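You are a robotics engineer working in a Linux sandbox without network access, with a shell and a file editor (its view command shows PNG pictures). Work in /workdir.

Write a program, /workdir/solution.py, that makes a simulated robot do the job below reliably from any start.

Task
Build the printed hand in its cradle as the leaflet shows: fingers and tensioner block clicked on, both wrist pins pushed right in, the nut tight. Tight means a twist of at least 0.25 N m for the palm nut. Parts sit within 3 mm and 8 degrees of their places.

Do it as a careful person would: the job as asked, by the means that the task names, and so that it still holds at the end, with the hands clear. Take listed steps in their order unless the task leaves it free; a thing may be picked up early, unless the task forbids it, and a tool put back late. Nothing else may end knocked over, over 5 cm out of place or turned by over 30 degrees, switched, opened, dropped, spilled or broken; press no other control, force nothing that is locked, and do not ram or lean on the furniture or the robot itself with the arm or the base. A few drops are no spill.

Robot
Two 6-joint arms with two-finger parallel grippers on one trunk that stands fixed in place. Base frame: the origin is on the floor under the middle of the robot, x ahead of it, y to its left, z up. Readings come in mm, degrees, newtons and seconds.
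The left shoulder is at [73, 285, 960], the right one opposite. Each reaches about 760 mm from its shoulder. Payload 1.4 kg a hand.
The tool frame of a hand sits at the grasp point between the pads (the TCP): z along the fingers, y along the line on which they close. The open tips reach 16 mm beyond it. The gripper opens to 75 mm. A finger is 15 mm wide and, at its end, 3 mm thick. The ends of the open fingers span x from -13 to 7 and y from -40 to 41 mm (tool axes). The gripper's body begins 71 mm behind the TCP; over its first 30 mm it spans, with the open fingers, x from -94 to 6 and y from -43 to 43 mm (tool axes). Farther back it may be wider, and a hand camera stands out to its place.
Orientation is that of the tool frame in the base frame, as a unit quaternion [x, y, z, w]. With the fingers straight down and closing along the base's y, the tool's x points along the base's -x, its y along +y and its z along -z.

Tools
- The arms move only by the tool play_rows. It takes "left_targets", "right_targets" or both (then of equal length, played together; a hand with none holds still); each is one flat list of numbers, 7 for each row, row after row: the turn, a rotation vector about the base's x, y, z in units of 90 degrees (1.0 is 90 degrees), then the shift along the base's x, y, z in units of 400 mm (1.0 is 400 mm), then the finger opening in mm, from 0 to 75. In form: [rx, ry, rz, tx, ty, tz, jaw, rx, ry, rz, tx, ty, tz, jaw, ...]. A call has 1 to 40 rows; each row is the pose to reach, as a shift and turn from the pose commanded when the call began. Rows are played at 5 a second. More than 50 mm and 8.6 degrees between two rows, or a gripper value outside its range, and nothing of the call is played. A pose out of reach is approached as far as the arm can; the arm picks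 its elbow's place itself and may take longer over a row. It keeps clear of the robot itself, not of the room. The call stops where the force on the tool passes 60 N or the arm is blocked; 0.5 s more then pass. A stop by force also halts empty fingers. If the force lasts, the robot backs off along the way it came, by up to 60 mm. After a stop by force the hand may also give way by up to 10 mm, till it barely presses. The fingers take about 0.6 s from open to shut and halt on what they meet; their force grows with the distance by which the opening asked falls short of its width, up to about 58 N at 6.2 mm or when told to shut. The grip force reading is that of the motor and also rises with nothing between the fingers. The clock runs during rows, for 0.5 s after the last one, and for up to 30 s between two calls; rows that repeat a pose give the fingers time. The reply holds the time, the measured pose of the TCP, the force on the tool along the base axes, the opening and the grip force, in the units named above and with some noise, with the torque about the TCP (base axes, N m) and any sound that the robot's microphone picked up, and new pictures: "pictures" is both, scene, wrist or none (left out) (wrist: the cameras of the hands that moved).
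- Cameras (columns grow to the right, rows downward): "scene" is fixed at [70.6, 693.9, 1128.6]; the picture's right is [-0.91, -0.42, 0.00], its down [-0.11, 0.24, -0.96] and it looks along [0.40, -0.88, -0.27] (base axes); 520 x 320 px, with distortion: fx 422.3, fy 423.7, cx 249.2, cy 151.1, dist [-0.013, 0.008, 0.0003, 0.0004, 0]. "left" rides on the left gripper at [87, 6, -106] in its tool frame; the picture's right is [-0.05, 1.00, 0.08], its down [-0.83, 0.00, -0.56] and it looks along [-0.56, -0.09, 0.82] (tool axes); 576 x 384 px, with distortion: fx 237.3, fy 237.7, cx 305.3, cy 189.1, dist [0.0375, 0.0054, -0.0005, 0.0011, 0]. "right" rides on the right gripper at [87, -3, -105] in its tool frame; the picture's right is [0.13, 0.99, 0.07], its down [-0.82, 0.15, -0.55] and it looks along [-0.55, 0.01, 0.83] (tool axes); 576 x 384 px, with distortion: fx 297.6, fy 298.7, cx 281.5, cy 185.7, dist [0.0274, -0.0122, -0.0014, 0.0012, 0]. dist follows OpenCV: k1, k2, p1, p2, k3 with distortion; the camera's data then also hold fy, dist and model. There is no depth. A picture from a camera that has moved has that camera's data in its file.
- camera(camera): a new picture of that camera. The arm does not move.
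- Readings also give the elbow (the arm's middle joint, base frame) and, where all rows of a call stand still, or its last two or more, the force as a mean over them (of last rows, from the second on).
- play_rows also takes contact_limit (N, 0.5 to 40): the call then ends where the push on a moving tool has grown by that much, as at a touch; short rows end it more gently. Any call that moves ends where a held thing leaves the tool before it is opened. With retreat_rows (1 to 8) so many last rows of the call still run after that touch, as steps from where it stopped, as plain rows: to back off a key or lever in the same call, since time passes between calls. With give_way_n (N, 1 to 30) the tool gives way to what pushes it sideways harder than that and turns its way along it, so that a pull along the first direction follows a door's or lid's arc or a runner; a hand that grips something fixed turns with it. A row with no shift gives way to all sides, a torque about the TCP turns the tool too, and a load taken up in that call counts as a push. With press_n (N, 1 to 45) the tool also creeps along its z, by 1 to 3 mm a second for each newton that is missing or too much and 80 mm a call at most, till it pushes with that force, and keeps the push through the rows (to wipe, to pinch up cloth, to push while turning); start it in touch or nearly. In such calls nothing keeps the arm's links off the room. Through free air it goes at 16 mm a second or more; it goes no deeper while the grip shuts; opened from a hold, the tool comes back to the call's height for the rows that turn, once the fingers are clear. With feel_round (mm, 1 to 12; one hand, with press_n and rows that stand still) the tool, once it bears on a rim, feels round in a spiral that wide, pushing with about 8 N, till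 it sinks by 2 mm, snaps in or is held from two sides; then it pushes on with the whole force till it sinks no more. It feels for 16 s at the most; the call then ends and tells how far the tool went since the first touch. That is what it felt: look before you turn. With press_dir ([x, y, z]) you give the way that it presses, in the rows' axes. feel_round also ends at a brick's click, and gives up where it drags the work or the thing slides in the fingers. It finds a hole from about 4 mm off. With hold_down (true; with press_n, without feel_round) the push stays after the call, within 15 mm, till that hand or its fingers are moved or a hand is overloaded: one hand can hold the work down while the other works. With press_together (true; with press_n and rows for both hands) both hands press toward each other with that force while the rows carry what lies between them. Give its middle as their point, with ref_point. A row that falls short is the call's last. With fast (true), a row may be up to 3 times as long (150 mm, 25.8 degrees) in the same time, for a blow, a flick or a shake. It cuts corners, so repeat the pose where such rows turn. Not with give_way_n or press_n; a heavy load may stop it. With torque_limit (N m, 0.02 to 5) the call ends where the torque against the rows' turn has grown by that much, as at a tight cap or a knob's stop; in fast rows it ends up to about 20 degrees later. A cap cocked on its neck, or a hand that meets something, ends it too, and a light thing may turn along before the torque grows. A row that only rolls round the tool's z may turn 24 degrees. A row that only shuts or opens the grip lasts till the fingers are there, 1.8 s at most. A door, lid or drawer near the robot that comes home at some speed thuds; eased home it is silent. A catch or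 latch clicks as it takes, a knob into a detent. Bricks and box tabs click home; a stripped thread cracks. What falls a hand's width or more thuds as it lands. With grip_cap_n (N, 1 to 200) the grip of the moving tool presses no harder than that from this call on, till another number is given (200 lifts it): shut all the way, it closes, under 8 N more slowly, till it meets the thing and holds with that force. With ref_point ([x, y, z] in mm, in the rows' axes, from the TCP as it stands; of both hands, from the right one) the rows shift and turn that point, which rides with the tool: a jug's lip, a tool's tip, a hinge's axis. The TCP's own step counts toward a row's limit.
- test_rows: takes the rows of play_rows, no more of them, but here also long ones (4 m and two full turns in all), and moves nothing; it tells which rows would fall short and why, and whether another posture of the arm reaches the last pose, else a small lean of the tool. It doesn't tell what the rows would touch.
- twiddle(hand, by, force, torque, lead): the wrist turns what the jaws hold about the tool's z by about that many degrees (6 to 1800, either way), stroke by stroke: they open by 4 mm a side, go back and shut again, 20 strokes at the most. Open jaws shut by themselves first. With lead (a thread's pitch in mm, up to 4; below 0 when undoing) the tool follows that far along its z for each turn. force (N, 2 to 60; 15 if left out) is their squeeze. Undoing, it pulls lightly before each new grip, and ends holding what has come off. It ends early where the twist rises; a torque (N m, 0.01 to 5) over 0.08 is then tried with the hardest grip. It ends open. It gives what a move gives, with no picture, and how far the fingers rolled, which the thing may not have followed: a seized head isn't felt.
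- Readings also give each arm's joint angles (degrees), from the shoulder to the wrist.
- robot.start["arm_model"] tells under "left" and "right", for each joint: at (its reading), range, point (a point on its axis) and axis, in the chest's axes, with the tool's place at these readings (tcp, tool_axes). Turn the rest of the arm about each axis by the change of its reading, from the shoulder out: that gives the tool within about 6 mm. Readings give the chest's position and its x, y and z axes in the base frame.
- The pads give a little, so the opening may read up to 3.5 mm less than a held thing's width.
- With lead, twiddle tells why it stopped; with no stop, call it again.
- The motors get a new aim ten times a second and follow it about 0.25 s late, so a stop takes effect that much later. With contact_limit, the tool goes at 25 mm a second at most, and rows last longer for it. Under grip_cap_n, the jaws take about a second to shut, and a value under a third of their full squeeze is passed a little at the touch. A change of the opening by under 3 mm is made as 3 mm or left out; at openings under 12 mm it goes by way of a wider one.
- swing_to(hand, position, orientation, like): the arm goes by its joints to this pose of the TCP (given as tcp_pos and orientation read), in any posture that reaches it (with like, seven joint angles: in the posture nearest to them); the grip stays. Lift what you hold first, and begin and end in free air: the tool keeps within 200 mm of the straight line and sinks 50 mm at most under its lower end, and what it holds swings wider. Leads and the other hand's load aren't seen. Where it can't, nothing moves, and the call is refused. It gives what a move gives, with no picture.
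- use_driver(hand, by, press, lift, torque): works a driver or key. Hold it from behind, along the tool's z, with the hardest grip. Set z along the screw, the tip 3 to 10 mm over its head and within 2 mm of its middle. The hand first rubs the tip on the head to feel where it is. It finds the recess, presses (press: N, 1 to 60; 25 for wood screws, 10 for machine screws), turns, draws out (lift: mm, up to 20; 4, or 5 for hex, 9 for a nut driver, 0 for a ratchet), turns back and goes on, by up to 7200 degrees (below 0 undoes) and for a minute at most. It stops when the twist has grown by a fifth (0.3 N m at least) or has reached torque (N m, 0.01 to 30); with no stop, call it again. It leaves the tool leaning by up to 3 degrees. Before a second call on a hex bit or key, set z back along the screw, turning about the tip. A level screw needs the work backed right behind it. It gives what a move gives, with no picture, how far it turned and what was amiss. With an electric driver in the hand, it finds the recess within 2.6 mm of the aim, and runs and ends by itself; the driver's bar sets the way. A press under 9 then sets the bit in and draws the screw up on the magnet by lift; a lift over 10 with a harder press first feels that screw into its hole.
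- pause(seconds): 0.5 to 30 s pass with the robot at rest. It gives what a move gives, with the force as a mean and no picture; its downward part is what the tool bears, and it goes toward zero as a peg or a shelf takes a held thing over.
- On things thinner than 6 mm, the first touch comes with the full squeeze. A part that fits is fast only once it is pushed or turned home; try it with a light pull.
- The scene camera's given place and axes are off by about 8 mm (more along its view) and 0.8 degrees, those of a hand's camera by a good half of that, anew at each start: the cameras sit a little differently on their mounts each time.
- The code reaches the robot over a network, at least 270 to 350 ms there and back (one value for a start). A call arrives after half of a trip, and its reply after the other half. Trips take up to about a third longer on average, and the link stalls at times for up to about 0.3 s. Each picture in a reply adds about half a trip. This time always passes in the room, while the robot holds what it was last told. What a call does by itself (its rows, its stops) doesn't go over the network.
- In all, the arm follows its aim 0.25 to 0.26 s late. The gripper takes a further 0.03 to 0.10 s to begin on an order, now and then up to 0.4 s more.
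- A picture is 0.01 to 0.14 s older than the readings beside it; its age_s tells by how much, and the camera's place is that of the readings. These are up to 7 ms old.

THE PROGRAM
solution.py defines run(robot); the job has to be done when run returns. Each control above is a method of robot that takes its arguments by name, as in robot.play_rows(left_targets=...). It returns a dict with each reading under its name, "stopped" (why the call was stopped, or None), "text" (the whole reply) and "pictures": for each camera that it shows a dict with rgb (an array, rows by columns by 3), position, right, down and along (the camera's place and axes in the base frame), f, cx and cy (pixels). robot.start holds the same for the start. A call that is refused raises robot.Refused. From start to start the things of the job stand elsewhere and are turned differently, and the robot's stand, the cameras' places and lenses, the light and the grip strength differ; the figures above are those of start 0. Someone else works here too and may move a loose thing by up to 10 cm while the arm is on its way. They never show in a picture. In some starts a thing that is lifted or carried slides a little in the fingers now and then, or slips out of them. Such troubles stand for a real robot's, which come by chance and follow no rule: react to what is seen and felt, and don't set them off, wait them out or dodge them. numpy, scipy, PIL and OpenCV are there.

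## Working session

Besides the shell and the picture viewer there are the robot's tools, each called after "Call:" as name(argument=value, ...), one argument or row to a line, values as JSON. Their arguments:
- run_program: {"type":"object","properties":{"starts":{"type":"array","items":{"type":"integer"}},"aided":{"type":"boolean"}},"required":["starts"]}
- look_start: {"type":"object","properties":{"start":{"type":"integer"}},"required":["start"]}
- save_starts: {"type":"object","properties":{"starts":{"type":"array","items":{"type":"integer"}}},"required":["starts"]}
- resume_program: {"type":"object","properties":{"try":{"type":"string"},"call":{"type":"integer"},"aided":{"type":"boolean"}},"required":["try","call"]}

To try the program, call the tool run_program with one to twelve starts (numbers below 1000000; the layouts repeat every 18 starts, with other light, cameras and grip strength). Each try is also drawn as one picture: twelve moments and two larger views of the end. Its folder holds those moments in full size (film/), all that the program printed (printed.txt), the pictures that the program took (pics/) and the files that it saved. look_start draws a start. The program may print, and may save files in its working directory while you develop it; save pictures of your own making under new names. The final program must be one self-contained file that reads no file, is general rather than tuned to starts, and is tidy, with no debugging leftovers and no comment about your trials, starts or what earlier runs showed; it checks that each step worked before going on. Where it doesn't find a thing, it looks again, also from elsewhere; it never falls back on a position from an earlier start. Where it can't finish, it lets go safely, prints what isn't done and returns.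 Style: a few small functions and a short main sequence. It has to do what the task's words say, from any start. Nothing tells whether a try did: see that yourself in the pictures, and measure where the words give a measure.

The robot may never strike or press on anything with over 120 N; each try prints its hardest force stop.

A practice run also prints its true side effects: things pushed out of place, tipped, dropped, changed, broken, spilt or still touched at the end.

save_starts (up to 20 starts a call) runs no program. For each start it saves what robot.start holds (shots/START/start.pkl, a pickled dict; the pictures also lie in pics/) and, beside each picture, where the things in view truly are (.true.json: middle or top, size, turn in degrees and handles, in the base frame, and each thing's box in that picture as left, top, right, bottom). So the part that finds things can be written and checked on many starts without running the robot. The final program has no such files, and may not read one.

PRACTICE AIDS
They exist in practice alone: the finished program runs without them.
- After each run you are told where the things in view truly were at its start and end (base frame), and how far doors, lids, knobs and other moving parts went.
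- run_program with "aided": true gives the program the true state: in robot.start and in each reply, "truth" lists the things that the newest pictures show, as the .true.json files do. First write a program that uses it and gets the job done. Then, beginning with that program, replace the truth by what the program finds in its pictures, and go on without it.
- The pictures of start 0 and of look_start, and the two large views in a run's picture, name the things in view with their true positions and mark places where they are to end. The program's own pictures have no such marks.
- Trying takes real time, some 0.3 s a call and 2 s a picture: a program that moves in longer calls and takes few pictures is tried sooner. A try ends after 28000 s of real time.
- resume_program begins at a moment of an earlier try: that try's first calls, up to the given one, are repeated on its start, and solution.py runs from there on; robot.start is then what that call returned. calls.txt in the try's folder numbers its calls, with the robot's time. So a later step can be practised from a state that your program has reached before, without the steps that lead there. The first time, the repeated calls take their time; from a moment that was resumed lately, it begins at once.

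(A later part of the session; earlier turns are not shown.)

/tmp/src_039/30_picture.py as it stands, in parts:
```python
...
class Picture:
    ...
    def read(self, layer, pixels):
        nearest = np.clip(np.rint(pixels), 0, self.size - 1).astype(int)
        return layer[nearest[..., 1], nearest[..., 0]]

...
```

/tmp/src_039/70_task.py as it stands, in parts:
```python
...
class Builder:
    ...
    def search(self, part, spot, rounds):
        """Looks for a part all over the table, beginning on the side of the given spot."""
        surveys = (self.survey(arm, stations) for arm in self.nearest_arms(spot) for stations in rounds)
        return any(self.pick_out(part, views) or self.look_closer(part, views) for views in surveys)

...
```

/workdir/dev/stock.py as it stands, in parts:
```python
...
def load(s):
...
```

```bash
cd /workdir && cat > dev/fingers.py <<'E'
# python3 dev/fingers.py RUN a b : sounds, and true z/tilt/yaw of the mounted finger parts whenever they change
import sys,pickle,zlib,re,numpy as np
name,a,b=sys.argv[1],int(sys.argv[2]),int(sys.argv[3]); f=open(f'/workdir/runs/{name}/log.pkl','rb'); last=None
txt=open(f'/workdir/runs/{name}/log.txt').read()
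sc,cx,cy,cyaw=map(float,re.search(r'STOCK scale (\S+) level \S+ \[(\S+) (\S+) \S+ (\S+)',txt).groups())
K={'g':(67.7,-39.1,-12,38,35.5),'y':(75,-13.1,-4,46.4,42.3),'o':(77.1,13.1,3,48.7,45.8),'r':(71.8,39.1,10,44.1,42.3),'p':(22.1,60.2,46,35.7,33.8)}
P={c+k:complex(cx,cy)+sc*np.exp(1j*np.radians(cyaw))*(complex(x,y)+np.exp(1j*np.radians(t))*(L/2 if k=='l' else L+M/2-3.6)) for k in 'lt' for c,(x,y,t,L,M) in K.items()}
for n in range(b+1):
    try: z=pickle.load(f)
    except EOFError: break
    if n<a: continue
    nm,kw,r=pickle.loads(zlib.decompress(z))
    if r.get('heard'):
        s='left' if 'left_targets' in kw else 'right'; p=r[s+'_tcp_pos']; q=(complex(*p[:2])-complex(cx,cy))*np.exp(-1j*np.radians(cyaw))/sc
        print(n,'HEARD',r['heard'],'F',r[s+'_ft_force'][2],'w',r[s+'_opening'],'at %.0f %.0f'%(q.real,q.imag))
    if r.get('truth') and r.get('pictures') and len(sys.argv)<5:
        row=[]
        for k,p in P.items():
            t=[t for t in r['truth'] if abs(complex(*t['centre'][:2])-p)<9 and ('link' in t['name'] or 'tip' in t['name'])]
            row.append('%s %.0f/%s/%.0f'%(k,t[0]['centre'][2]%100,t[0].get('tilt'),t[0]['yaw']) if t else k+' -')
        if row!=last and sum('-' != x[-1] for x in row)>2: print(n,' '.join(row)); last=row
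E
python3 dev/fingers.py 039_start118 70 1623 s; python3 dev/fingers.py 039_start118 440 640 | grep -v HEARD
```

```text
123 HEARD snap F 37.5 w 68.9 at 43 -44
184 HEARD snap F 37.1 w 69.4 at 65 -3
209 HEARD snap F 11.4 w 16.4 at 94 10
263 HEARD snap F 17.4 w 16.1 at 90 41
329 HEARD snap F 41.0 w 62.1 at 9 48
398 HEARD snap F 36.9 w 66.8 at 78 -48
472 HEARD pop, snap F 37.5 w 48.9 at 114 -10
538 HEARD pop F 44.2 w 68.4 at 42 -46
551 HEARD snap F 36.6 w 71.0 at 67 -1
562 HEARD snap F 37.5 w 73.6 at 58 5
573 HEARD pop F 43.9 w 73.6 at 50 39
626 HEARD snap F 2.5 w 54.1 at 117 16
677 HEARD pop F 45.6 w 68.4 at 43 -45
694 HEARD snap F 37.2 w 71.0 at 65 -1
705 HEARD pop, pop F 37.1 w 71.0 at 60 10
719 HEARD snap F 36.6 w 73.6 at 49 41
760 HEARD snap F 36.6 w 49.9 at 114 -6
773 HEARD pop, pop, snap F 37.7 w 53.8 at 112 17
784 HEARD snap, pop, snap F 36.2 w 46.8 at 103 46
861 HEARD snap F 36.6 w 69.4 at 65 -1
872 HEARD snap, pop F 37.9 w 73.6 at 60 9
884 HEARD pop F 38.1 w 73.8 at 49 42
925 HEARD snap F 39.2 w 49.9 at 113 -7
936 HEARD snap F 38.1 w 53.8 at 112 17
964 HEARD snap F 36.7 w 64.0 at 28 73
1451 HEARD pop F 37.3 w 73.3 at 59 8
1516 HEARD snap F 37.7 w 49.9 at 114 -6
1527 HEARD pop F 36.3 w 53.8 at 111 19
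1540 HEARD pop F 37.4 w 46.8 at 103 46
1577 HEARD snap F 30.0 w 8.8 at -77 -4
442 gl 73/0/-85 yl 73/0/-84 ol 73/0/-85 rl 73/0/-85 pl 73/0/-84 gt 73/0/-84 yt 94/1/-84 ot - rt - pt -
455 gl 73/0/-85 yl 73/0/-84 ol 73/0/-85 rl 74/0/-85 pl 74/0/-84 gt 73/0/-84 yt 75/1/-85 ot - rt - pt -
462 gl 73/0/-85 yl 73/0/-84 ol 73/0/-85 rl 73/0/-85 pl 73/0/-84 gt 73/0/-84 yt 75/0/-84 ot - rt - pt -
477 gl 73/0/-85 yl 73/0/-84 ol 73/0/-85 rl 73/0/-85 pl 73/0/-84 gt 73/0/-84 yt 73/0/-84 ot - rt - pt -
505 gl 73/0/-85 yl 73/0/-84 ol 73/0/-85 rl 73/0/-85 pl 73/0/-84 gt 73/0/-84 yt 73/0/-84 ot 39/1/-85 rt - pt -
508 gl 73/0/-85 yl 73/0/-84 ol 73/0/-85 rl 73/0/-85 pl 73/0/-84 gt 73/0/-84 yt 73/0/-84 ot 94/1/-84 rt - pt -
521 gl 73/0/-85 yl 73/0/-84 ol 76/6/-86 rl 73/0/-85 pl 73/0/-84 gt 73/0/-84 yt 73/0/-84 ot 74/1/-85 rt - pt -
528 gl 73/0/-85 yl 73/0/-84 ol 75/3/-86 rl 73/0/-85 pl 73/0/-84 gt 73/0/-84 yt 73/0/-84 ot 74/1/-87 rt - pt -
567 gl 73/0/-85 yl 73/0/-84 ol 73/0/-85 rl 73/0/-85 pl 73/0/-84 gt 73/0/-84 yt 73/0/-84 ot 75/0/-87 rt - pt -
580 gl 73/0/-83 yl 73/0/-83 ol 73/0/-87 rl 73/0/-84 pl 73/0/-83 gt 73/0/-83 yt 73/0/-83 ot 75/0/-88 rt - pt -
592 gl 73/0/-83 yl 73/0/-83 ol 73/0/-87 rl 73/0/-84 pl 73/0/-82 gt 73/0/-82 yt 73/0/-83 ot 75/0/-88 rt - pt -
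609 gl 73/0/-83 yl 73/0/-82 ol 73/0/-87 rl 73/0/-83 pl 73/0/-82 gt 73/0/-82 yt 73/0/-82 ot 75/0/-88 rt - pt -
623 gl 73/0/-83 yl 73/0/-83 ol 73/0/-87 rl 73/0/-84 pl 73/0/-83 gt 73/0/-83 yt 73/0/-83 ot 75/0/-87 rt - pt -
631 gl 73/0/-84 yl 73/0/-83 ol 74/0/-86 rl 73/0/-84 pl 73/0/-83 gt 73/0/-83 yt 73/0/-83 ot 75/0/-88 rt - pt -
```

```bash
cd /workdir; cat src/70_task.py
```

```text
# ---------------------------------------------------------------- the job

# Where the fingers go for pictures of the table: bearing, distance and height from an arm's foot, roll and lean.
FIRST_LOOK = [(bearing, 390, -25, -90, 0) for bearing in (70, 45, 20, -5, -30)] + [
    (-45, 360, 0, 0, 15), (-20, 280, 0, 0, 0), (10, 380, 0, 0, 20), (60, 300, 0, 0, 2)]
SECOND_LOOK = [(60, 440, -60, 0, 15), (40, 560, -60, 0, 30), (10, 500, -60, -45, 15), (-10, 500, -60, 0, 30),
               (-30, 380, -60, -45, 15), (0, 260, -60, -45, 0), (30, 380, -60, 90, 0), (60, 500, -60, 90, 15)]
NUDGES = [(0, 0, 0), (0, 0, 0), (0.3, 0.8, 0.6), (0.3, -0.8, -0.6), (1.2, 0, -0.8), (-1, 0, 0.8)]
RIGHT_IN = 1.6  # how far a wrist pin may stand out
SNUG, TIGHT = 0.33, 0.45  # N m as read, with the joints' friction; the nut has to withstand the one thrice or the other once


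class Builder:
    def __init__(self, robot):
        self.cradle = Thing('cradle', 'grey', cradle_solids(), 2.5)
        self.parts = kit(self.cradle)
        self.held, self.grasp, self.sounds = None, None, set()
        self.world = World([self.cradle, *self.parts])
        self.arms = [Arm(robot, side, self.world.estimate, self.sounds) for side in ('left', 'right')]
        for self.arm in self.arms:
            self.arm.find_camera(robot.start['pictures'][self.arm.side])

    def use(self, arm):
        """Hands the work to an arm; the other one makes way."""
        if arm is not self.arm:
            self.arm.park()
            self.arm = arm
            arm.steady()

    # Looking

    def survey(self, arm, stations):
        """Pictures of an arm's side of the table."""
        self.use(arm)
        views, sign, arm.jaw = [], np.sign(arm.foot.base[1, 3]), 75
        for bearing, distance, height, roll, lean in stations:
            T = at(yaw=sign * bearing) @ pose((0, 180 - lean, 0), (distance, 0, height)) @ at(yaw=-sign * roll)
            arm.travel(arm.real(inverse(T)))
            views.append(arm.photograph())
        return views

    def nearest_arms(self, spot):
        return sorted(self.arms, key=lambda arm: norm(arm.foot.base[:3, 3] - spot))

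    def circle_round(self, part, spot, reach):
        """Looks at a spot from three sides. Tells whether a part lies within reach of it."""
        arm = self.nearest_arms(spot)[0]
        x, y, _ = (spot - arm.foot.base[:3, 3]) * np.sign(arm.foot.base[:3, 3])
        bearing, distance = np.degrees(np.arctan2(y, x)), np.clip(np.hypot(x, y), 240, 520)
        views = self.survey(arm, [(bearing, distance, -60, roll, (distance - 220) / 10) for roll in (-70, 0, 70)])
        if not self.world.find(part, views, at(*spot), (reach, reach)):
            part.blanks.append(spot)
        return bool(part.frame)

    def take_stock(self):
        """Finds the cradle, the leaflet behind it, and the parts."""
        world = self.world
        views = [view for arm in self.arms for view in self.survey(arm, FIRST_LOOK)]
        world.calibrate(views, [part for part in self.parts if part.colour in FINGERS or part.name == 'cuff'])
        if not world.find_fixture(self.cradle, views, at(440, -50, world.level), (150, 450, 36)):
            raise Trouble('the cradle was not found')
        leaflet = Thing('leaflet', 'white', [(prism([(0, 0), (155, 277), (155, 0)], -218, 218, 1) / world.scale, 'own')], 6)
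        world.find_fixture(leaflet, views, at(z=world.level - self.cradle.pose()[2, 3]) @ self.cradle.pose() @ at(230),
                           (64, 120, 12), False)
        world.things.append(leaflet)
        for part in self.parts:
            part.frame = None
        plain_last = sorted(self.parts, key=lambda part: (part.least_score, 'orange' in part.name, 'tip' not in part.name))
        for part in [part for part in plain_last if not self.pick_out(part, views)]:
            if not self.look_closer(part, views):
                self.search(part, world.middle(self.cradle), [SECOND_LOOK])

    def work_area(self):
        return self.cradle.pose() @ at(85), (315, 660)

    def pick_out(self, part, views):
        """Tells whether pictures from afar show a part beyond doubt. Many things look like a black one."""
        return self.world.find(part, views, *self.work_area()) > 0.39 * (part.colour == 'black')

    def look_closer(self, part, views):
        """Goes to a doubtful find, then to patches of a part's colour that no known thing accounts for. Tells whether it is there."""
        world = self.world
        spots = [spot for spot in world.spots(views, part, *self.work_area())[:20] if world.distances(spot[None]) > 10][:2]
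        return any(self.circle_round(part, spot, 80) for spot in ([world.middle(part)] if part.frame else []) + spots)

    def search(self, part, spot, rounds):
        """Looks for a part all over the table, beginning on the side of the given spot."""
        surveys = (self.survey(arm, stations) for arm in self.nearest_arms(spot) for stations in rounds)
        return any(self.pick_out(part, views) or self.look_closer(part, views) for views in surveys)

    def locate(self, part, spot):
        """Looks for a part round a spot, first in the latest picture, and failing that everywhere."""
        reach, part.blanks = 130 + part.shape.radius, []
        if not (self.world.find(part, [self.arm.view], at(*spot), (reach, reach)) or self.circle_round(part, spot, reach)
                or self.search(part, spot, [SECOND_LOOK, FIRST_LOOK])):
            raise Trouble('it was not found')

    def look(self, skip=None):
        """Takes a picture and learns from the things in it that lie where they were, first from the large ones."""
        world, view = self.world, self.arm.photograph()
        things = [thing for thing in [self.cradle, *self.parts] if thing.frame and thing is not skip]
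        for large, least in ((True, 0.1), (False, 0.4)):
            for thing in things:
                sighting = thing.large == large and world.track(view, thing, 4 + 8 * view.stretch, least, FIRM)
                if sighting and sighting.edges > 0.3:
                    world.accept(sighting)
            world.estimate.solve()
        return view

    def doubt_hand(self, spread=IN_PLACE):
        """The parts that don't click have some play, so a touch may have moved them."""
        for part in self.parts:
            if part.mounted and not part.clicks:
                self.world.put(part, self.seat(part), part.base, spread)

    def view_hand(self, T):
        self.arm.travel(T)
        self.doubt_hand()
        return self.look()

    def confirm(self, part):
        """Looks at a loose part from nearby. Tells whether it lies as was thought, for all that the trunk lets be seen."""
        world, view = self.world, self.look(part)
        skin = moved(part.pose(), part.shape.skin[:20] * world.scale)
        sighting = world.track(view, part, 7 + 5 * view.stretch, 0.2, FIRM)
        if not sighting or sighting.edges < 0.38 or sighting.colours < 0.06:
            return TRUNK.hides(view.camera()[:3, 3], skin).mean() > 0.3
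        highest = max(map(world.floor, skin))
        world.put(part, part.pose(), world.table, ON_CRADLE if part.touched and highest > world.level else ON_TABLE)
        world.accept(sighting)
        world.estimate.solve()
        return True

    def inspect_hold(self, part, anew=False):
        """Sees how the part sits in the fingers, and returns the tool's pose in the part's frame."""
        world, view = self.world, self.look(part)
        if self.arm.opening < self.grasp.width / 2:
            raise Trouble('it is not in the hand')
        sighting = world.track(view, part, 6, 0.1, FIRM)
        if sighting and sighting.edges > 0.3:
            slipped = not near(sighting.pose, world.seen_from(view, part.pose()), 6, 6)
            if slipped or anew:
                world.put(part, part.pose(), Hand(self.arm), SLIPPED if slipped else GRIPPED, PAD)
            world.accept(sighting)
            world.estimate.solve()
        return inv(part.frame.local())

    def seat(self, part):
        """Where a part belongs, turned the way that is nearest to how it is now."""
        return min((part.base.pose() @ self.world.rescaled(place) for place in part.places),
                   key=lambda T: norm((T - part.pose())[:3, :3]))

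    # Carrying

    def approach(self, part, grasp, sure):
        """Brings the open jaws round a part. Unless sure of its place, gives up if it is not seen there."""
        self.use(grasp.arm)
        arm, arm.jaw, T = grasp.arm, 75, tool_pose(grasp, part.pose())
        arm.travel(at(z=10) @ T @ at(*moved(inv(T), self.world.middle(part))[:2] - (8, 0), -55 - 0.4 * part.shape.radius))
        if not (self.confirm(part) or sure):
            return False
        arm.grip(grasp.opening)
        for _ in range(3):
            arm.settle(at(z=19) @ tool_pose(grasp, part.pose()), 4)
            before = inv(arm.tool()) @ part.pose()
            if not (self.confirm(part) or sure):
                return False
            if near(before, inv(arm.tool()) @ part.pose(), 4, 10):
                break
        T, part.touched = tool_pose(grasp, part.pose()), True
        self.world.put(part, part.pose(), self.world.table, ON_TABLE)
        arm.settle(at(z=17) @ T, (2, 2, 5))
        arm.settle(T, 1.3)
        if (arm.tool() - T)[2, 3] > 4.5:
            raise Trouble('a finger came down on something')
        return True

    def seize(self, part, grasp):
        arm = self.arm
        held = inv(arm.tool()) @ part.pose() @ grasp.hold
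        held = pose(twist(held)[:3] * Y, moved(held, PAD) * (1, 0, 1)) @ at(*-PAD) @ inv(grasp.hold)
        arm.grip(0)
        if abs(arm.opening + 1.5 - grasp.width) > 4:
            raise Trouble('the grip missed')
        self.held, self.grasp = part, grasp
        self.world.put(part, Hand(arm).pose() @ held, Hand(arm), GRIPPED, PAD)

    def lift(self, part):
        if near(self.arm.tool() @ part.frame.local(), self.seat(part), 14, 180):
            self.arm.glide(at(*part.base.pose()[:3, :3] @ part.entry) @ self.arm.tool())
        self.arm.rise(50)
        self.inspect_hold(part)

    def set_down(self, part, T):
        arm = self.arm
        arm.travel(at(z=50) @ T @ inv(part.frame.local()))
        hold = self.inspect_hold(part, True)
        arm.glide(at(z=5) @ T @ hold)
        arm.press(T @ hold)
        self.world.put(part, self.world.lying(part, T, part.rests), self.world.table, ON_TABLE)
        self.let_go(self.grasp.width + 12)

    def drag(self, part, T):
        arm, start, shift = self.arm, at(z=-3) @ self.arm.tool(), (T - part.pose())[:3, 3]
        for share in np.linspace(0, 1, int(norm(shift) / 15) + 2):
            arm.press(at(*share * shift) @ start, 4)
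        arm.press(arm.tool())
        self.world.put(part, at(*(arm.tool() - start)[:2, 3]) @ part.pose(), self.world.table, ON_TABLE)
        arm.rise(50)

    def let_go(self, opening, height=50):
        self.grasp = None
        self.arm.grip(opening)
        self.arm.rise(height)

    def fetch(self, part):
        """Gets a part into a hand that can mount it, setting it down on the way where another grasp is needed."""
        world = self.world
        if not part.frame:
            self.locate(part, world.middle(self.cradle))
        sure = part.frame.parent is part.base
        for _ in range(8):
            (grasp, relay), spot = plan(world, self.arms, part, self.cradle), world.middle(part)
            if not self.approach(part, grasp, sure):
                self.locate(part, spot)
                sure = norm(world.middle(part) - spot) < 5
                continue
            sure = False
            if not grasp.width:
                self.drag(part, relay)
                continue
            self.seize(part, grasp)
            self.lift(part)
            if relay is None:
                return
            self.set_down(part, relay)
        raise Trouble('it could not be taken')

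    def recover(self, part):
        """After a mishap: lifts the hand clear, lays down what it still holds, and looks for the part afresh."""
        arm, world = self.arm, self.world
        if not self.grasp:
            arm.grip(arm.opening + 8)
        arm.rise(np.clip(world.level + 110 - arm.tool()[2, 3], 5, 60))
        if self.grasp and arm.opening > 2:
            self.grasp = self.grasp._replace(width=arm.opening)
            self.set_down(part, plan_rest(world, arm, part, self.cradle))
        self.grasp = None
        arm.grip(75)
        if part.frame and part.frame.parent is not part.base:
            if self.confirm(part) and near(part.pose(), self.seat(part), 3.5, 8):
                self.count_in(part)
            else:
                self.locate(part, world.middle(part))

    # Joining

    def lower(self, part, nudge):
        """Lines a held part up with its place and brings it there. Returns how far off it comes to rest."""
        arm, way, start = self.arm, part.base.pose()[:3, :3] @ unit(part.entry), norm(part.entry) * self.world.scale + 3
        hold = at(*nudge) @ self.inspect_hold(part, True)
        arm.settle(at(*way * (start + 6)) @ self.seat(part) @ hold, 2)
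        self.doubt_hand()
        hold = at(*nudge) @ self.inspect_hold(part)
        arm.settle(at(*way * start) @ self.seat(part) @ hold, 0.7 + 1.3 * abs(way))
        steer = (self.true_place(part) - self.seat(part))[:3, 3] if 'pin' in part.name else 0 * way  # to the palm's hole
        arm.creep(at(*steer) @ self.seat(part) @ hold, way * start - steer)
        self.doubt_hand()
        self.inspect_hold(part)
        return (part.pose() - self.seat(part))[:3, 3]

    def insert(self, part):
        entry = part.base.pose()[:3, :3] @ part.entry
        for nudge in NUDGES:
            off, way = self.lower(part, nudge), unit(entry)
            if 'snap' in self.sounds or off @ way < (4.5 if part.clicks else 3.5) and norm(np.cross(off, way)) < 2.7:
                return
            self.arm.press(at(*entry + way * (5 - off @ way)) @ self.arm.tool())
        raise Trouble('it did not go in')

    def mount(self, part):
        arm, world = self.arm, self.world
        poses = [part.base.pose() @ world.rescaled(at(*part.entry * 1.5) @ place) @ inv(part.frame.local()) for place in part.places]
        arm.travel(at(z=43) @ min(poses, key=lambda T: arm.strain(T) + abs(arm.joints(T)[5]) / 100))
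        self.sounds.discard('snap')
        self.insert(part)
        arm.snap_in(range(12, part.clicks + 1, 10), world.middle(part))
        self.release(part)

    def count_in(self, part):
        part.mounted = True
        self.world.put(part, self.seat(part), part.base, IN_PLACE)

    def release(self, part):
        self.count_in(part)
        self.let_go(self.grasp.width + 6)
        self.arm.grip(75)
        self.doubt_hand()
        self.look()

    # Fastening

    def bridge(self, part, span=77):
        """Presses a part on with the fingertips. Tells whether it snapped."""
        before = self.seat(part)
        arm, T, opening, point, axis = plan_bridge(self.world, self.arms, part, before, self.parts[0], span)
        self.use(arm)
        self.sounds.discard('snap')
        arm.grip(opening)
        self.view_hand(at(z=35) @ T)
        change = self.seat(part) @ inv(before)
        arm.settle(at(z=8) @ change @ T, (1, 1, 3))
        arm.creep(change @ T, 7 * Z)
        arm.snap_in(range(45 if any(axis) else 15, 66, 10), moved(change, point), axis)
        arm.rise(40)
        return 'snap' in self.sounds

    def regrip(self, part):
        """Takes hold of a part where it sits on the hand."""
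        options = [grasp for grasp in grasps(self.world, self.arms, part, part.pose()) if grasp.mounts]
        grasp, part.mounted = cheapest(feasible(self.world, part, part.pose(), options, 6, least_room=-3)), False
        self.approach(part, grasp, True)
        self.seize(part, grasp)

    def tug(self, part):
        """Lifts a part a little. Tells whether the hand comes along."""
        self.regrip(part)
        start, before = self.arm.tool(), self.seat(part)
        self.arm.settle(at(z=6.5) @ start, (4, 4, 1.2))
        self.doubt_hand(LIFTED)
        self.look(part)
        rise = (self.seat(part) - before)[2, 3]
        self.arm.press(start, 4)
        self.arm.press(self.arm.tool())
        self.release(part)
        return rise > 3 or 'snap' in self.sounds

    def click_home(self, part):
        """Tells whether a part could be made to hold. What has popped off meanwhile is pressed on again."""
        snapped = 'snap' in self.sounds
        if 'pop' in self.sounds:
            self.sounds.clear()
            for other in self.parts:
                if other.colour in FINGERS and other.mounted and (snapped or other is not part):
                    self.bridge(other)
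        return snapped or self.bridge(part) or self.bridge(part, 58) or self.tug(part)

    def true_place(self, part):
        """Where a part of the cuff belongs when the cuff is in the middle of its play."""
        return self.seat(part.base) @ self.world.rescaled(part.places[0])

    def gauge(self, view, pin):
        """How far a wrist pin is seen to stand out; endlessly if it has fallen off."""
        world, outs, trials = self.world, np.arange(-2.5, 11, 0.25), []
        poses = self.true_place(pin) @ [pose(-np.interp(out, (2, 5), (5.5, 12)) * Y, -0.5 * Z) @ at(-out) for out in outs]
        for roll in range(0, 60, 15):
            seen = world.seen_from(view, poses @ pose(roll * X))
            trials.append(view.agreement(pin.shape, seen, world.open_edges(view, pin, seen[14])[0], 0.3))
        scores = np.max(trials, axis=0)
        world.put(pin, poses[scores.argmax()], pin.base, FIRM)
        pin.score = scores.max()
        out = outs[scores.argmax()] if scores.max() > 0.19 else np.inf
        pin.done = out < RIGHT_IN
        return out

    def tap(self, part, face, climb):
        """Pushes a face of a part to its place with an opening finger, which moves more finely than the arm.

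        The finger climbs as it goes, so that it doesn't wedge the part.
        """
        face = self.world.rescaled(face)
        _, arm, stance, *_ = plan_tap(self.world, self.arms, part, self.true_place(part), face @ pose(-climb * Y))
        self.use(arm)
        arm.jaw = 14
        self.view_hand(at(z=45) @ self.true_place(part) @ stance)
        arm.settle(at(z=17) @ self.true_place(part) @ stance, (3, 3, 5))
        arm.settle(self.true_place(part) @ stance, 2)
        self.look(part)
        for short in (10.8, 7.2, 3.6, 0):
            T = inv(self.true_place(part) @ face) @ arm.tool() @ at(*FINGERTIP * Z)
            arm.grip(2 * abs(T[0, 3] / T[0, 1]) - 7 - short)
        self.let_go(14)

    def push_in(self, pin, out, taps):
        """Taps a wrist pin in. One that proves to have fallen off or jammed is put in afresh."""
        if taps % 4 < (1 if out == np.inf else 3):
            return self.tap(pin, at(-12, 0, 1.5), 30)
        pin.mounted = False
        if out == np.inf:
            self.locate(pin, self.world.middle(pin))
        self.add(pin)

    def drive_home(self, pins):
        """Whatever shifts the cuff works the wrist pins out, so they are put back till all are seen to be right in."""
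        last, taps = None, 0
        for _ in range(24):
            arm, T = plan_overview(self.arms, self.parts[0])
            self.use(arm)
            arm.jaw = 75
            view = self.view_hand(T)
            outs = {pin: self.gauge(view, pin) for pin in pins}
            wanting = [pin for pin in pins if not pin.done and len(pin.mishaps) < 4]
            if not wanting:
                return
            pin = min(wanting, key=lambda pin: (outs[pin] == np.inf, -outs[pin]))
            last, taps = pin, taps + 1 if pin is last else 0
            try:
                self.push_in(pin, outs[pin], taps)
            except Trouble as trouble:
                self.note(pin, trouble)
                self.let_go(self.arm.opening + 8)

    def centre_cuff(self, block):
        """A cuff that is off along the hand skews the wrist pins. Tells whether it had to be pushed back."""
        off = (inv(self.seat(block.base)) @ block.base.pose())[0, 3]
        if abs(off) > 0.7:
            self.tap(block, at(yaw=180 * (off > 0)) @ at(-19.7, 0, 13), 14)
        return abs(off) > 0.7

    def wind(self, centre, width):
        """One stroke on the nut, in short steps once it resists. Returns the most torque that it withstood."""
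        arm, arm.jaw, poses = self.arm, width + 12, plan_stroke(self.arm, centre)
        arm.follow([arm.joints(at(z=16) @ poses[0])])
        arm.settle(at(z=13) @ poses[0], (1.5, 1.5, 4))
        arm.settle(poses[0], 1.2)
        arm.grip(0)
        torques, count = [0], 2
        while len(poses) and arm.opening > width - 5 and np.mean(torques[-2:]) < TIGHT:
            batch, poses = np.split(poses, [count])
            if arm.turn(batch, max(torques[-1] - 0.06, 0)) or not near(arm.tool(), batch[-1], 7, 20):
                break
            torques.append(arm.torque[2])
            count = 7 if torques[-1] < 0.14 else 2
        arm.press(arm.tool())
        self.let_go(width + 12, 16)
        return np.convolve(torques, (0.5, 0.5)).max()

    def screw(self, nut):
        """Runs the nut down its stud. Tells whether it got tight."""
        world, torques = self.world, []
        for _ in range(36):
            torques.append(self.wind(self.seat(nut) @ at(z=7), 24.8 * world.scale))
            self.doubt_hand()
            world.put(nut, self.seat(nut), nut.base, (0.3, 0.3, 30, 0.3, 0.3, 3))
            self.look()
            nut.places = [at(2.2, 0, np.clip((inv(nut.base.pose()) @ nut.pose())[2, 3] / world.scale, 30, 38))]
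            if torques[-1] >= TIGHT or sum(torque > SNUG for torque in torques) > 2:
                return True
        return False

    def fasten(self, part):
        """Makes a part fast where the leaflet asks for that."""
        if part.name == 'nut' and not self.screw(part):
            raise Trouble('it did not get tight')
        if part.clicks and not self.click_home(part):
            part.mounted = False
            raise Trouble('it did not click')

    def note(self, part, trouble):
        print(f'{part.name}: {trouble}')
        part.mishaps.append(self.arm.tool())

    def add(self, part):
        """Takes a part from wherever it lies and joins it to the hand, starting afresh after a mishap."""
        for attempt in range(5):
            try:
                if attempt:
                    self.recover(part)
                if not part.mounted:
                    self.fetch(part)
                    self.mount(part)
                self.fasten(part)
                part.done = True
                return
            except Trouble as trouble:
                self.note(part, trouble)
        raise Trouble(f'the {part.name} could not be put on')

    def withdraw(self):
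        """Lays down what is still held and takes both hands away from the work."""
        with contextlib.suppress(Trouble):
            if self.grasp:
                self.recover(self.held)
        for arm in self.arms:
            with contextlib.suppress(Trouble):
                arm.park()


def run(robot):
    builder = Builder(robot)
    *hand, first_pin, second_pin, block = builder.parts
    pins = [first_pin, second_pin]
    try:
        builder.take_stock()
        for part in hand + [first_pin]:
            builder.add(part)
        builder.drive_home([first_pin])
        for part in second_pin, block:
            builder.add(part)
            builder.drive_home(pins)
        for _ in range(3):
            if builder.centre_cuff(block):
                builder.drive_home(pins)
    except Trouble as trouble:
        print(f'Stopped: {trouble}.')
    builder.withdraw()
    undone = [part.name for part in builder.parts if not part.done]
    print('Not done: ' + ', '.join(undone) if undone else 'The hand is built.')
```

```bash
cd /workdir; cat /tmp/h1.txt /tmp/h2.txt | cut -c1-200; cat src/50_world.py
```

```text
039_start109   -9/ -9 L60 |  17/ 14 L64 |  41/ 39 L63 |  -1/ -1 L50 |  22/ 20 L54 |  47/ 47 L50
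039_start114     --       |  18/ 17 L61 |  51/ 50 L63 |  -4/ -2 L51 |  15/ 14 L53 |  44/ 41 L51
039_start112    6/  6 L61 |  24/ 23 L64 |  47/ 45 L63 |   5/  5 L51 |  24/ 22 L54 |  52/ 47 L51
039_start115    1/  1 L60 |  23/ 22 L65 |  47/ 44 L63 |   8/  8 L50 |  26/ 25 L53 |  53/ 50 L50
# ---------------------------------------------------------------- what has been seen

HUES = {'purple': (265, 35), 'red': (357, 16), 'orange': (21, 14), 'yellow': (47, 16), 'green': (125, 55),
        'blue': (222, 25), 'pink': (335, 20), 'brass': (43, 18)}
# How far a pose may be off: turns about x, y and z, then shifts.
ON_TABLE, ON_CRADLE = (0.5, 0.5, 30, 50, 50, 0.3), (6, 6, 30, 50, 50, 1.5)
IN_PLACE, LIFTED = (0.4, 0.4, 1.5, 1.5, 1, 0.4), (3, 3, 1.5, 1.5, 1, 6)
GRIPPED, SLIPPED = (2, 3, 2, 1, 0.7, 1), (3, 15, 3, 6, 1, 6)
FIRM, LOOSE = (4, 4, 5, 5, 5, 5), (6, 6, 10, 20, 20, 20)


class Estimate:
    """Robust least squares over everything seen so far."""

    def __init__(self):
        self.x, self.spread, self.facts = np.zeros(0), np.zeros(0), []

    def unknowns(self, *spread):
        self.x, self.spread = np.r_[self.x, np.zeros(len(spread))], np.r_[self.spread, spread]
        return np.arange(len(self.x))[-len(spread):]

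    def learn(self, index, misfit):
        """Notes that misfit(), six numbers that depend on the given unknowns, should vanish."""
        now, slopes = misfit(), np.zeros((6, len(index)))
        for column, i in enumerate(index):
            self.x[i] += 0.01
            slopes[:, column] = (misfit() - now) / 0.01
            self.x[i] -= 0.01
        self.facts.append((slopes.ravel(), np.tile(index, 6), [len(index)] * 6, now - slopes @ self.x[index]))

    def solve(self):
        slopes, columns, counts, base = map(np.concatenate, zip(*self.facts))
        slopes = sparse.csr_matrix((slopes, columns, np.r_[0, np.cumsum(counts)]), (len(base), len(self.x)))
        for tolerance in (1000, 100, 20, 20):
            misfit = ((base + slopes @ self.x).reshape(-1, 6) ** 2).sum(1)
            weighted = slopes.T @ sparse.diags(np.repeat(1 / (1 + misfit / tolerance), 6))
            self.x = spsolve((weighted @ slopes + sparse.diags(self.spread ** -2)).tocsc(), -weighted @ base)


class Frame:
    """A pose that hangs on another one, with six unknown corrections about a pivot."""

    def __init__(self, estimate, parent, base, spread, pivot=None):
        self.estimate, self.parent, self.base, self.own = estimate, parent, base, estimate.unknowns(*spread)
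        self.pivot = base if pivot is None else at(*pivot)
        self.beyond = inv(self.pivot) @ base

    def unknowns(self):
        return np.r_[self.parent.unknowns(), self.own] if self.parent else self.own

    def local(self):
        return self.pivot @ untwist(self.estimate.x[self.own]) @ self.beyond

    def pose(self):
        return self.parent.pose() @ self.local() if self.parent else self.local()


class Posture:
    """Where an arm's tool truly is at given joint readings."""

    def __init__(self, arm, q):
        self.unknowns, self.pose = arm.unknowns, functools.partial(arm.real, q)


class Hand:
    """An arm's tool as it stood for its latest picture: what a held thing hangs on."""

    def __init__(self, arm):
        self.arm = arm

    def unknowns(self):
        return self.arm.view.tool.unknowns()

    def pose(self):
        return self.arm.view.tool.pose()


class View(Picture):
    """A picture of a hand camera, with the gripper blanked out and its grey used to balance the colours."""

    def __init__(self, arm, data, opening):
        super().__init__(data)
        self.arm = arm
        q = inverse(inv(arm.foot.base) @ camera_pose(data) @ inv(arm.bracket.base))
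        self.stretch = ramp(q[2], 55, 20) ** 2  # the readings are least true with the elbow nearly straight
        self.tool = Frame(arm.estimate, Posture(arm, q), np.eye(4), np.repeat([0.15 + self.stretch / 3, 0.6 + 6 * self.stretch], 3))
        gripper = np.zeros(self.free.shape, np.uint8)
        for corners, _ in jaw_solids(arm.side, opening) + [(box(-94, 2, -48, 48, -110, -70), 'own')]:
            cv2.fillConvexPoly(gripper, cv2.convexHull(np.int32(self.pixels(moved(inv(arm.bracket.pose()), corners)))), 1)
        self.free &= cv2.dilate(gripper, np.ones((7, 7))) == 0
        grey = np.median(unit(self.rgb[gripper > 0] + 2.0), axis=0)
        hsv = cv2.cvtColor(cv2.GaussianBlur(np.float32(self.rgb / grey), (0, 0), 0.8), cv2.COLOR_RGB2HSV)
        self.hsv = np.float16(hsv / (1, 1, np.median(hsv[self.free, 2])))

    def camera(self):
        return self.tool.pose() @ self.arm.bracket.pose()

    def likeness(self, colour, pixels):
        """How much the given pixels look like a colour, from 0 to 1."""
        hue, saturation, value = np.moveaxis(np.float32(self.read(self.hsv, pixels)), -1, 0)
        if colour == 'black':
            return ramp(value, 1.0, 0.4) * ramp(saturation * value, 0.3, 0.1)
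        if colour == 'white':
            return ramp(value, 0.5, 1.2) * ramp(saturation, 0.35, 0.08)
        if colour == 'grey':
            return ramp(saturation, 0.35, 0.15)
        middle, width = HUES[colour]
        return np.exp(-(((hue - middle + 180) % 360 - 180) / width) ** 2) * ramp(saturation, 0.1, 0.8 if 0 < middle < 60 else 0.6)


class Thing:
    def __init__(self, name, colour, solids, spacing=1.2):
        self.name, self.colour, self.shape, self.frame = name, colour, Shape(solids, spacing), None
        self.rests, self.large = [self.touching(at())], self.shape.radius > 60
        self.least_score = {'white': 0.38, 'black': 0.3, 'brass': 0.27}.get(colour, 0.19)
        self.blanks = []  # the spots where a close look did not find it

    def touching(self, T):
        """A pose like T in which the thing just touches the ground."""
        return at(z=-moved(T, self.shape.corners)[:, 2].min()) @ T

    def unknowns(self):
        return self.frame.unknowns()

    def pose(self):
        return self.frame.pose()


def nearest_rest(rests, T):
    return max(rests, key=lambda rest: rest[2, :3] @ T[2, :3])


class Sighting:
    """A thing fitted into one view. Its pose is the camera's view of it, in the kit's units."""

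    def __init__(self, view, thing, guess, index, spread=LOOSE):
        self.view, self.thing, shape = view, thing, thing.shape
        self.pose, self.firmness = view.fit(shape, guess, index, spread)
        self.edges = view.agreement(shape, [self.pose], index, 0.3)[0]
        pixels = view.pixels(moved(self.pose, shape.skin))
        shown = view.shows(pixels) & ~shape.hides(inv(self.pose)[:3, 3], shape.skin)
        matches = [view.likeness(colour, pixels[shown & (shape.skin_paints == paint)])
                   for paint, colour in (('own', thing.colour), ('black', 'black'))]
        self.colours = min([match.mean() for match in matches if len(match) > 4], default=0)
        self.score = self.edges * np.sqrt(self.colours)


class World:
    def __init__(self, things):
        self.estimate, self.things = Estimate(), things
        self.table = Frame(self.estimate, None, at(400, 0, 742), (0.01, 0.01, 0.01, 0.01, 0.01, 12))
        self.size = self.estimate.unknowns(6)

    @property
    def scale(self):
        return 0.95 + self.estimate.x[self.size[0]] / 100

    @property
    def level(self):
        return self.table.pose()[2, 3]

    def rescaled(self, T, power=1):
        T = np.array(T)
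        T[..., :3, 3] *= self.scale ** power
        return T

    def seen_from(self, view, T):
        return self.rescaled(inv(view.camera()) @ T, -1)

    def floor(self, spot):
        """The height of what a thing would lie on at a spot: the table or the cradle."""
        cradle, column = self.things[0], np.array([(*spot[:2], self.level + height) for height in range(20)])
        if not cradle.frame:
            return self.level
        inside = cradle.shape.depths(moved(inv(cradle.pose()), column) / self.scale).min(1) < 0.5
        return column[inside, 2].max(initial=self.level)

    def middle(self, thing):
        return moved(thing.pose(), thing.shape.middle * self.scale)

    def distances(self, points, part=None, part_pose=None):
        """How far points are from the known things, up to 15 mm. A part may be taken to lie at another pose."""
        distances = np.full(len(points), 15.0)
        for thing in self.things:
            if thing.frame:
                inside = moved(inv(part_pose if thing is part else thing.pose()), points) / self.scale
                close = norm(inside - thing.shape.middle, axis=1) < thing.shape.radius + 15
                if close.any():
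                    distances[close] = np.minimum(distances[close], thing.shape.depths(inside[close]).min(1))
        return distances

    def hidden(self, view, points, skip=None, margin=-0.3):
        """Which points lie behind a thing whose place is known."""
        hidden, eye = np.zeros(len(points), bool), view.camera()[:3, 3]
        rays = unit(points - eye)
        for thing in self.things:
            if thing.frame and thing is not skip:
                close = ~hidden & (norm(np.cross(rays, self.middle(thing) - eye), axis=1) < thing.shape.radius + 5)
                if close.any():
                    inward = inv(thing.pose())
                    hidden[close] = thing.shape.hides(moved(inward, eye) / self.scale,
                                                     moved(inward, points[close]) / self.scale, margin)
        return hidden

    def open_edges(self, view, thing, seen):
        """The edge points of a thing that a view shows, and their share of those that face it."""
        index = thing.shape.edges(inv(seen)[:3, 3])
        points = moved(seen, thing.shape.points[index])
        shown = view.shows(view.pixels(points)) & (points[:, 2] > 20)
        shown[shown] = ~self.hidden(view, moved(view.camera(), points[shown] * self.scale), thing)
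        return index[shown], shown.sum() / max(len(index), 1)

    def accept(self, sighting):
        view, frame = sighting.view, sighting.thing.frame
        ray = sighting.pose[:3, :3].T @ moved(sighting.pose, sighting.thing.shape.middle)
        doubt = inv(sighting.firmness + np.eye(6) * 1e-4) + np.diag([12 / sighting.thing.shape.radius] * 3 + [0.25] * 3) ** 2
        doubt[3:, 3:] += np.outer(ray, ray) * (0.6 / sighting.thing.shape.radius) ** 2
        weight = np.linalg.cholesky(inv(doubt)).T
        index = np.unique(np.r_[view.tool.unknowns(), view.arm.bracket.own, frame.unknowns(), self.size])
        self.estimate.learn(index, lambda: weight @ twist(inv(sighting.pose) @ self.seen_from(view, frame.pose())))

    def put(self, thing, T, parent, spread, pivot=None):
        """Hangs a thing on a parent at about pose T. The spread is meant along the parent's axes."""
        local = inv(parent.pose()) @ T
        thing.frame = Frame(self.estimate, parent, local, spread, local[:3, 3] if pivot is None else pivot)

    def track(self, view, thing, doubt=3, least=0.35, spread=LOOSE):
        """The thing as a view shows it within doubt of where it is expected; None if too little of it is in sight."""
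        seen = self.seen_from(view, thing.pose())
        middle = moved(seen, thing.shape.middle)
        if middle[2] < 0.45 * norm(middle) - thing.shape.radius or norm(middle) > 400 + 3 * thing.shape.radius:
            return None
        index, share = self.open_edges(view, thing, seen)
        if share >= least:
            steps = around(doubt, max(norm(middle) / 220, doubt / 20))
            poses = shifted(seen, steps, steps, around(1.5 * doubt * thing.large, 3))
            seen = poses[view.agreement(thing.shape, poses, index[::len(index) // 200 + 1], 1.2).argmax()]
            index, share = self.open_edges(view, thing, seen)
        return Sighting(view, thing, seen, index, spread) if share >= least else None

    def spots(self, views, thing, centre, reach):
        """Places on the table where the views show a patch of a thing's colour, the clearest first."""
        x, y = np.meshgrid(around(reach[0], 3), around(reach[1], 3))
        points = moved(centre, np.dstack([x, y, 0 * x]))
        points[..., 2] = self.level + 0.6 * np.ptp(thing.shape.corners[:, 2])
        window = np.ones((int(thing.shape.radius / 3) * 2 + 3,) * 2)
        total, weights = np.zeros(x.shape), np.full(x.shape, 0.1)
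        for view in views:
            seen = moved(inv(view.camera()), points)
            pixels, distance = view.pixels(seen), norm(seen, axis=2)
            shown = view.shows(pixels) & (seen[..., 2] > 20) & (distance < 500 + 2 * thing.shape.radius)
            like = np.ones(x.shape, np.float32)
            like[shown] = view.likeness(thing.colour, pixels[shown])
            weight = shown * (300 / distance) ** 2
            total += weight * cv2.morphologyEx(like, cv2.MORPH_TOPHAT, window)
            weights += weight
        like = np.subtract(*[cv2.GaussianBlur(total / weights, (0, 0), thing.shape.radius / k) for k in (10, 3)])
        peaks = (like == cv2.dilate(like, window)) & (like > 0.03)
        return [spot for spot in points[peaks][np.argsort(-like[peaks])] if all(norm(spot - blank) > 25 for blank in thing.blanks)]

    def witnesses(self, views, thing, spot):
        """The views that show a spot and what lies around it, the nearest first."""
        ring = spot + prism(np.vstack([circle(0, 0, k * thing.shape.radius, 6) for k in (0.3, 0.7)]), 0, 0)
        shares = [(view.shows(view.pixels(moved(inv(view.camera()), ring))) & ~self.hidden(view, ring, thing, 1)).mean()
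                  for view in views]
        ranked = [(norm(view.camera()[:3, 3] - spot) / share ** 2, view) for view, share in zip(views, shares) if share > 0.7]
        return [view for distance, view in sorted(ranked, key=lambda pair: pair[0]) if distance < 550 + 3 * thing.shape.radius]

    def examine(self, view, thing, spot, rests):
        """The best sighting of a thing that lies near a spot."""
        shape, floor, sightings = thing.shape, self.floor(spot), []
        steps = around(4 + shape.radius / 4, max(norm(spot - view.camera()[:3, 3]) / 160, shape.radius / 20))
        for rest in rests:
            lying, scores, guesses = self.rescaled(at(*-moved(rest, shape.middle)[:2]) @ rest), [], []
            for yaw in range(0, 360, 10):
                poses = self.seen_from(view, shifted(at(*spot[:2], floor, yaw) @ lying, steps, steps))
                agreement = view.agreement(shape, poses, shape.edges(inv(poses[len(poses) // 2])[:3, 3], 200), 1.2)
                scores.append(agreement.max())
                guesses.append(poses[agreement.argmax()])
            peaks = scores * (scores >= np.maximum(np.roll(scores, 1), np.roll(scores, -1)))
            sightings += [Sighting(view, thing, guesses[i], shape.edges(inv(guesses[i])[:3, 3], 600))
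                          for i in np.argsort(-peaks)[:3]]
        best = max(sightings, key=lambda sighting: sighting.score)
        return min((sighting for sighting in sightings if sighting is best or sighting.score > 0.7 * best.score),
                   key=lambda sighting: view.unexplained(shape, sighting.pose, moved(best.pose, shape.middle)))

    def apart(self, view, thing):
        """How clear of other black the table is round a black thing, which a corner of anything dark resembles."""
        ring = prism(circle(*self.middle(thing)[:2], 1.8 * thing.shape.radius), self.level, self.level)
        pixels = view.pixels(moved(inv(view.camera()), ring))
        dark = view.likeness('black', pixels) * view.shows(pixels) * ~self.hidden(view, ring)
        return 1 - dark.mean() * (thing.colour == 'black')

    def find(self, thing, views, centre, reach):
        """Looks for a thing within reach (x, y) of a pose on the table. Returns how clearly it was seen, if at all."""
        best, tried, rests = (thing.least_score, None, []), 0, thing.rests if thing.touched else thing.rests[:1]
        for spot in self.spots(views, thing, centre, reach)[:80]:
            witnesses = self.witnesses(views, thing, spot)[:4] if tried < 8 else []
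            tried += bool(witnesses)
            for view in witnesses[:2]:
                self.put(thing, self.grounded(self.examine(view, thing, spot, rests), rests), self.table, ON_TABLE)
                sightings = list(filter(None, (self.track(view, thing, 4, 0.6, FIRM) for view in witnesses)))
                score = sum(sighting.score * self.apart(sighting.view, thing) for sighting in sightings) / (len(sightings) + 0.2)
                best = max(best, (score, thing.frame, sightings), key=lambda trial: trial[0])
        score, thing.frame, sightings = best
        for sighting in sightings:
            self.accept(sighting)
        self.estimate.solve()
        return score if sightings else 0

    def lying(self, thing, T, rests):
        """The pose in which a thing comes to lie when it is let go at pose T."""
        rest, middle = self.rescaled(nearest_rest(rests, T)), thing.shape.middle * self.scale
        spot = moved(T, middle)
        return at(*spot[:2], self.floor(spot), yaw_of(T @ inv(rest))) @ at(*-moved(rest, middle)[:2]) @ rest

    def grounded(self, sighting, rests):
        """The lying pose that looks most like a sighting."""
        camera, thing = sighting.view.camera(), sighting.thing
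        T, middle = camera @ self.rescaled(sighting.pose), thing.shape.middle * self.scale
        ray, drop = moved(T, middle) - camera[:3, 3], moved(self.lying(thing, T, rests) - T, middle)[2]
        return self.lying(thing, at(*ray * drop / ray[2]) @ T, rests)

    def calibrate(self, views, things):
        """Learns the arms' errors, the table's height and the kit's size from parts that several views show."""
        sightings, known = [], len(self.estimate.facts)
        for thing in things:
            found = [self.examine(view, thing, spot, thing.rests[:1]) for view in views
                     for spot in self.spots([view], thing, at(450, -100), (330, 800))[:2] if self.witnesses([view], thing, spot)]
            best = max(found, key=lambda sighting: sighting.score, default=None)
            if best and best.score > 0.25:
                self.put(thing, self.grounded(best, thing.rests[:1]), self.table, ON_TABLE)
                sightings += [sighting for sighting in found if sighting.score > 0.6 * best.score
                              and near(self.grounded(sighting, thing.rests[:1]), thing.pose(), 80, 20)]
        for _ in range(3):
            del self.estimate.facts[known:]
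            for sighting in sightings:
                self.accept(sighting)
            self.estimate.solve()

    def find_fixture(self, thing, views, centre, reach, exact=True):
        """Finds a large thing by its outline, within reach (x, y, turn) of a pose on the table."""
        for step, blur in ((8, 4), (2, 1.2)):
            poses = np.vstack([shifted(centre @ at(yaw=yaw), around(reach[0], step), around(reach[1], step))
                               for yaw in around(reach[2], step / 2)])
            scores = 0
            for view in views:
                seen = self.seen_from(view, poses @ self.rescaled(thing.rests[0]))
                index = thing.shape.edges(inv(seen[len(seen) // 2])[:3, 3], 150)
                scores += view.agreement(thing.shape, seen, index, blur)
            centre, reach = poses[scores.argmax()], (12, 12, 6)
        self.put(thing, centre @ self.rescaled(thing.rests[0]), self.table, (0.1, 0.1, 10, 30, 30, 1))
        sightings = [sighting for view in views if (sighting := self.track(view, thing, 3, 0.25)) and sighting.edges > 0.2]
        for sighting in sightings if exact else []:
            self.accept(sighting)
        self.estimate.solve()
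        return len(sightings) > 1
```

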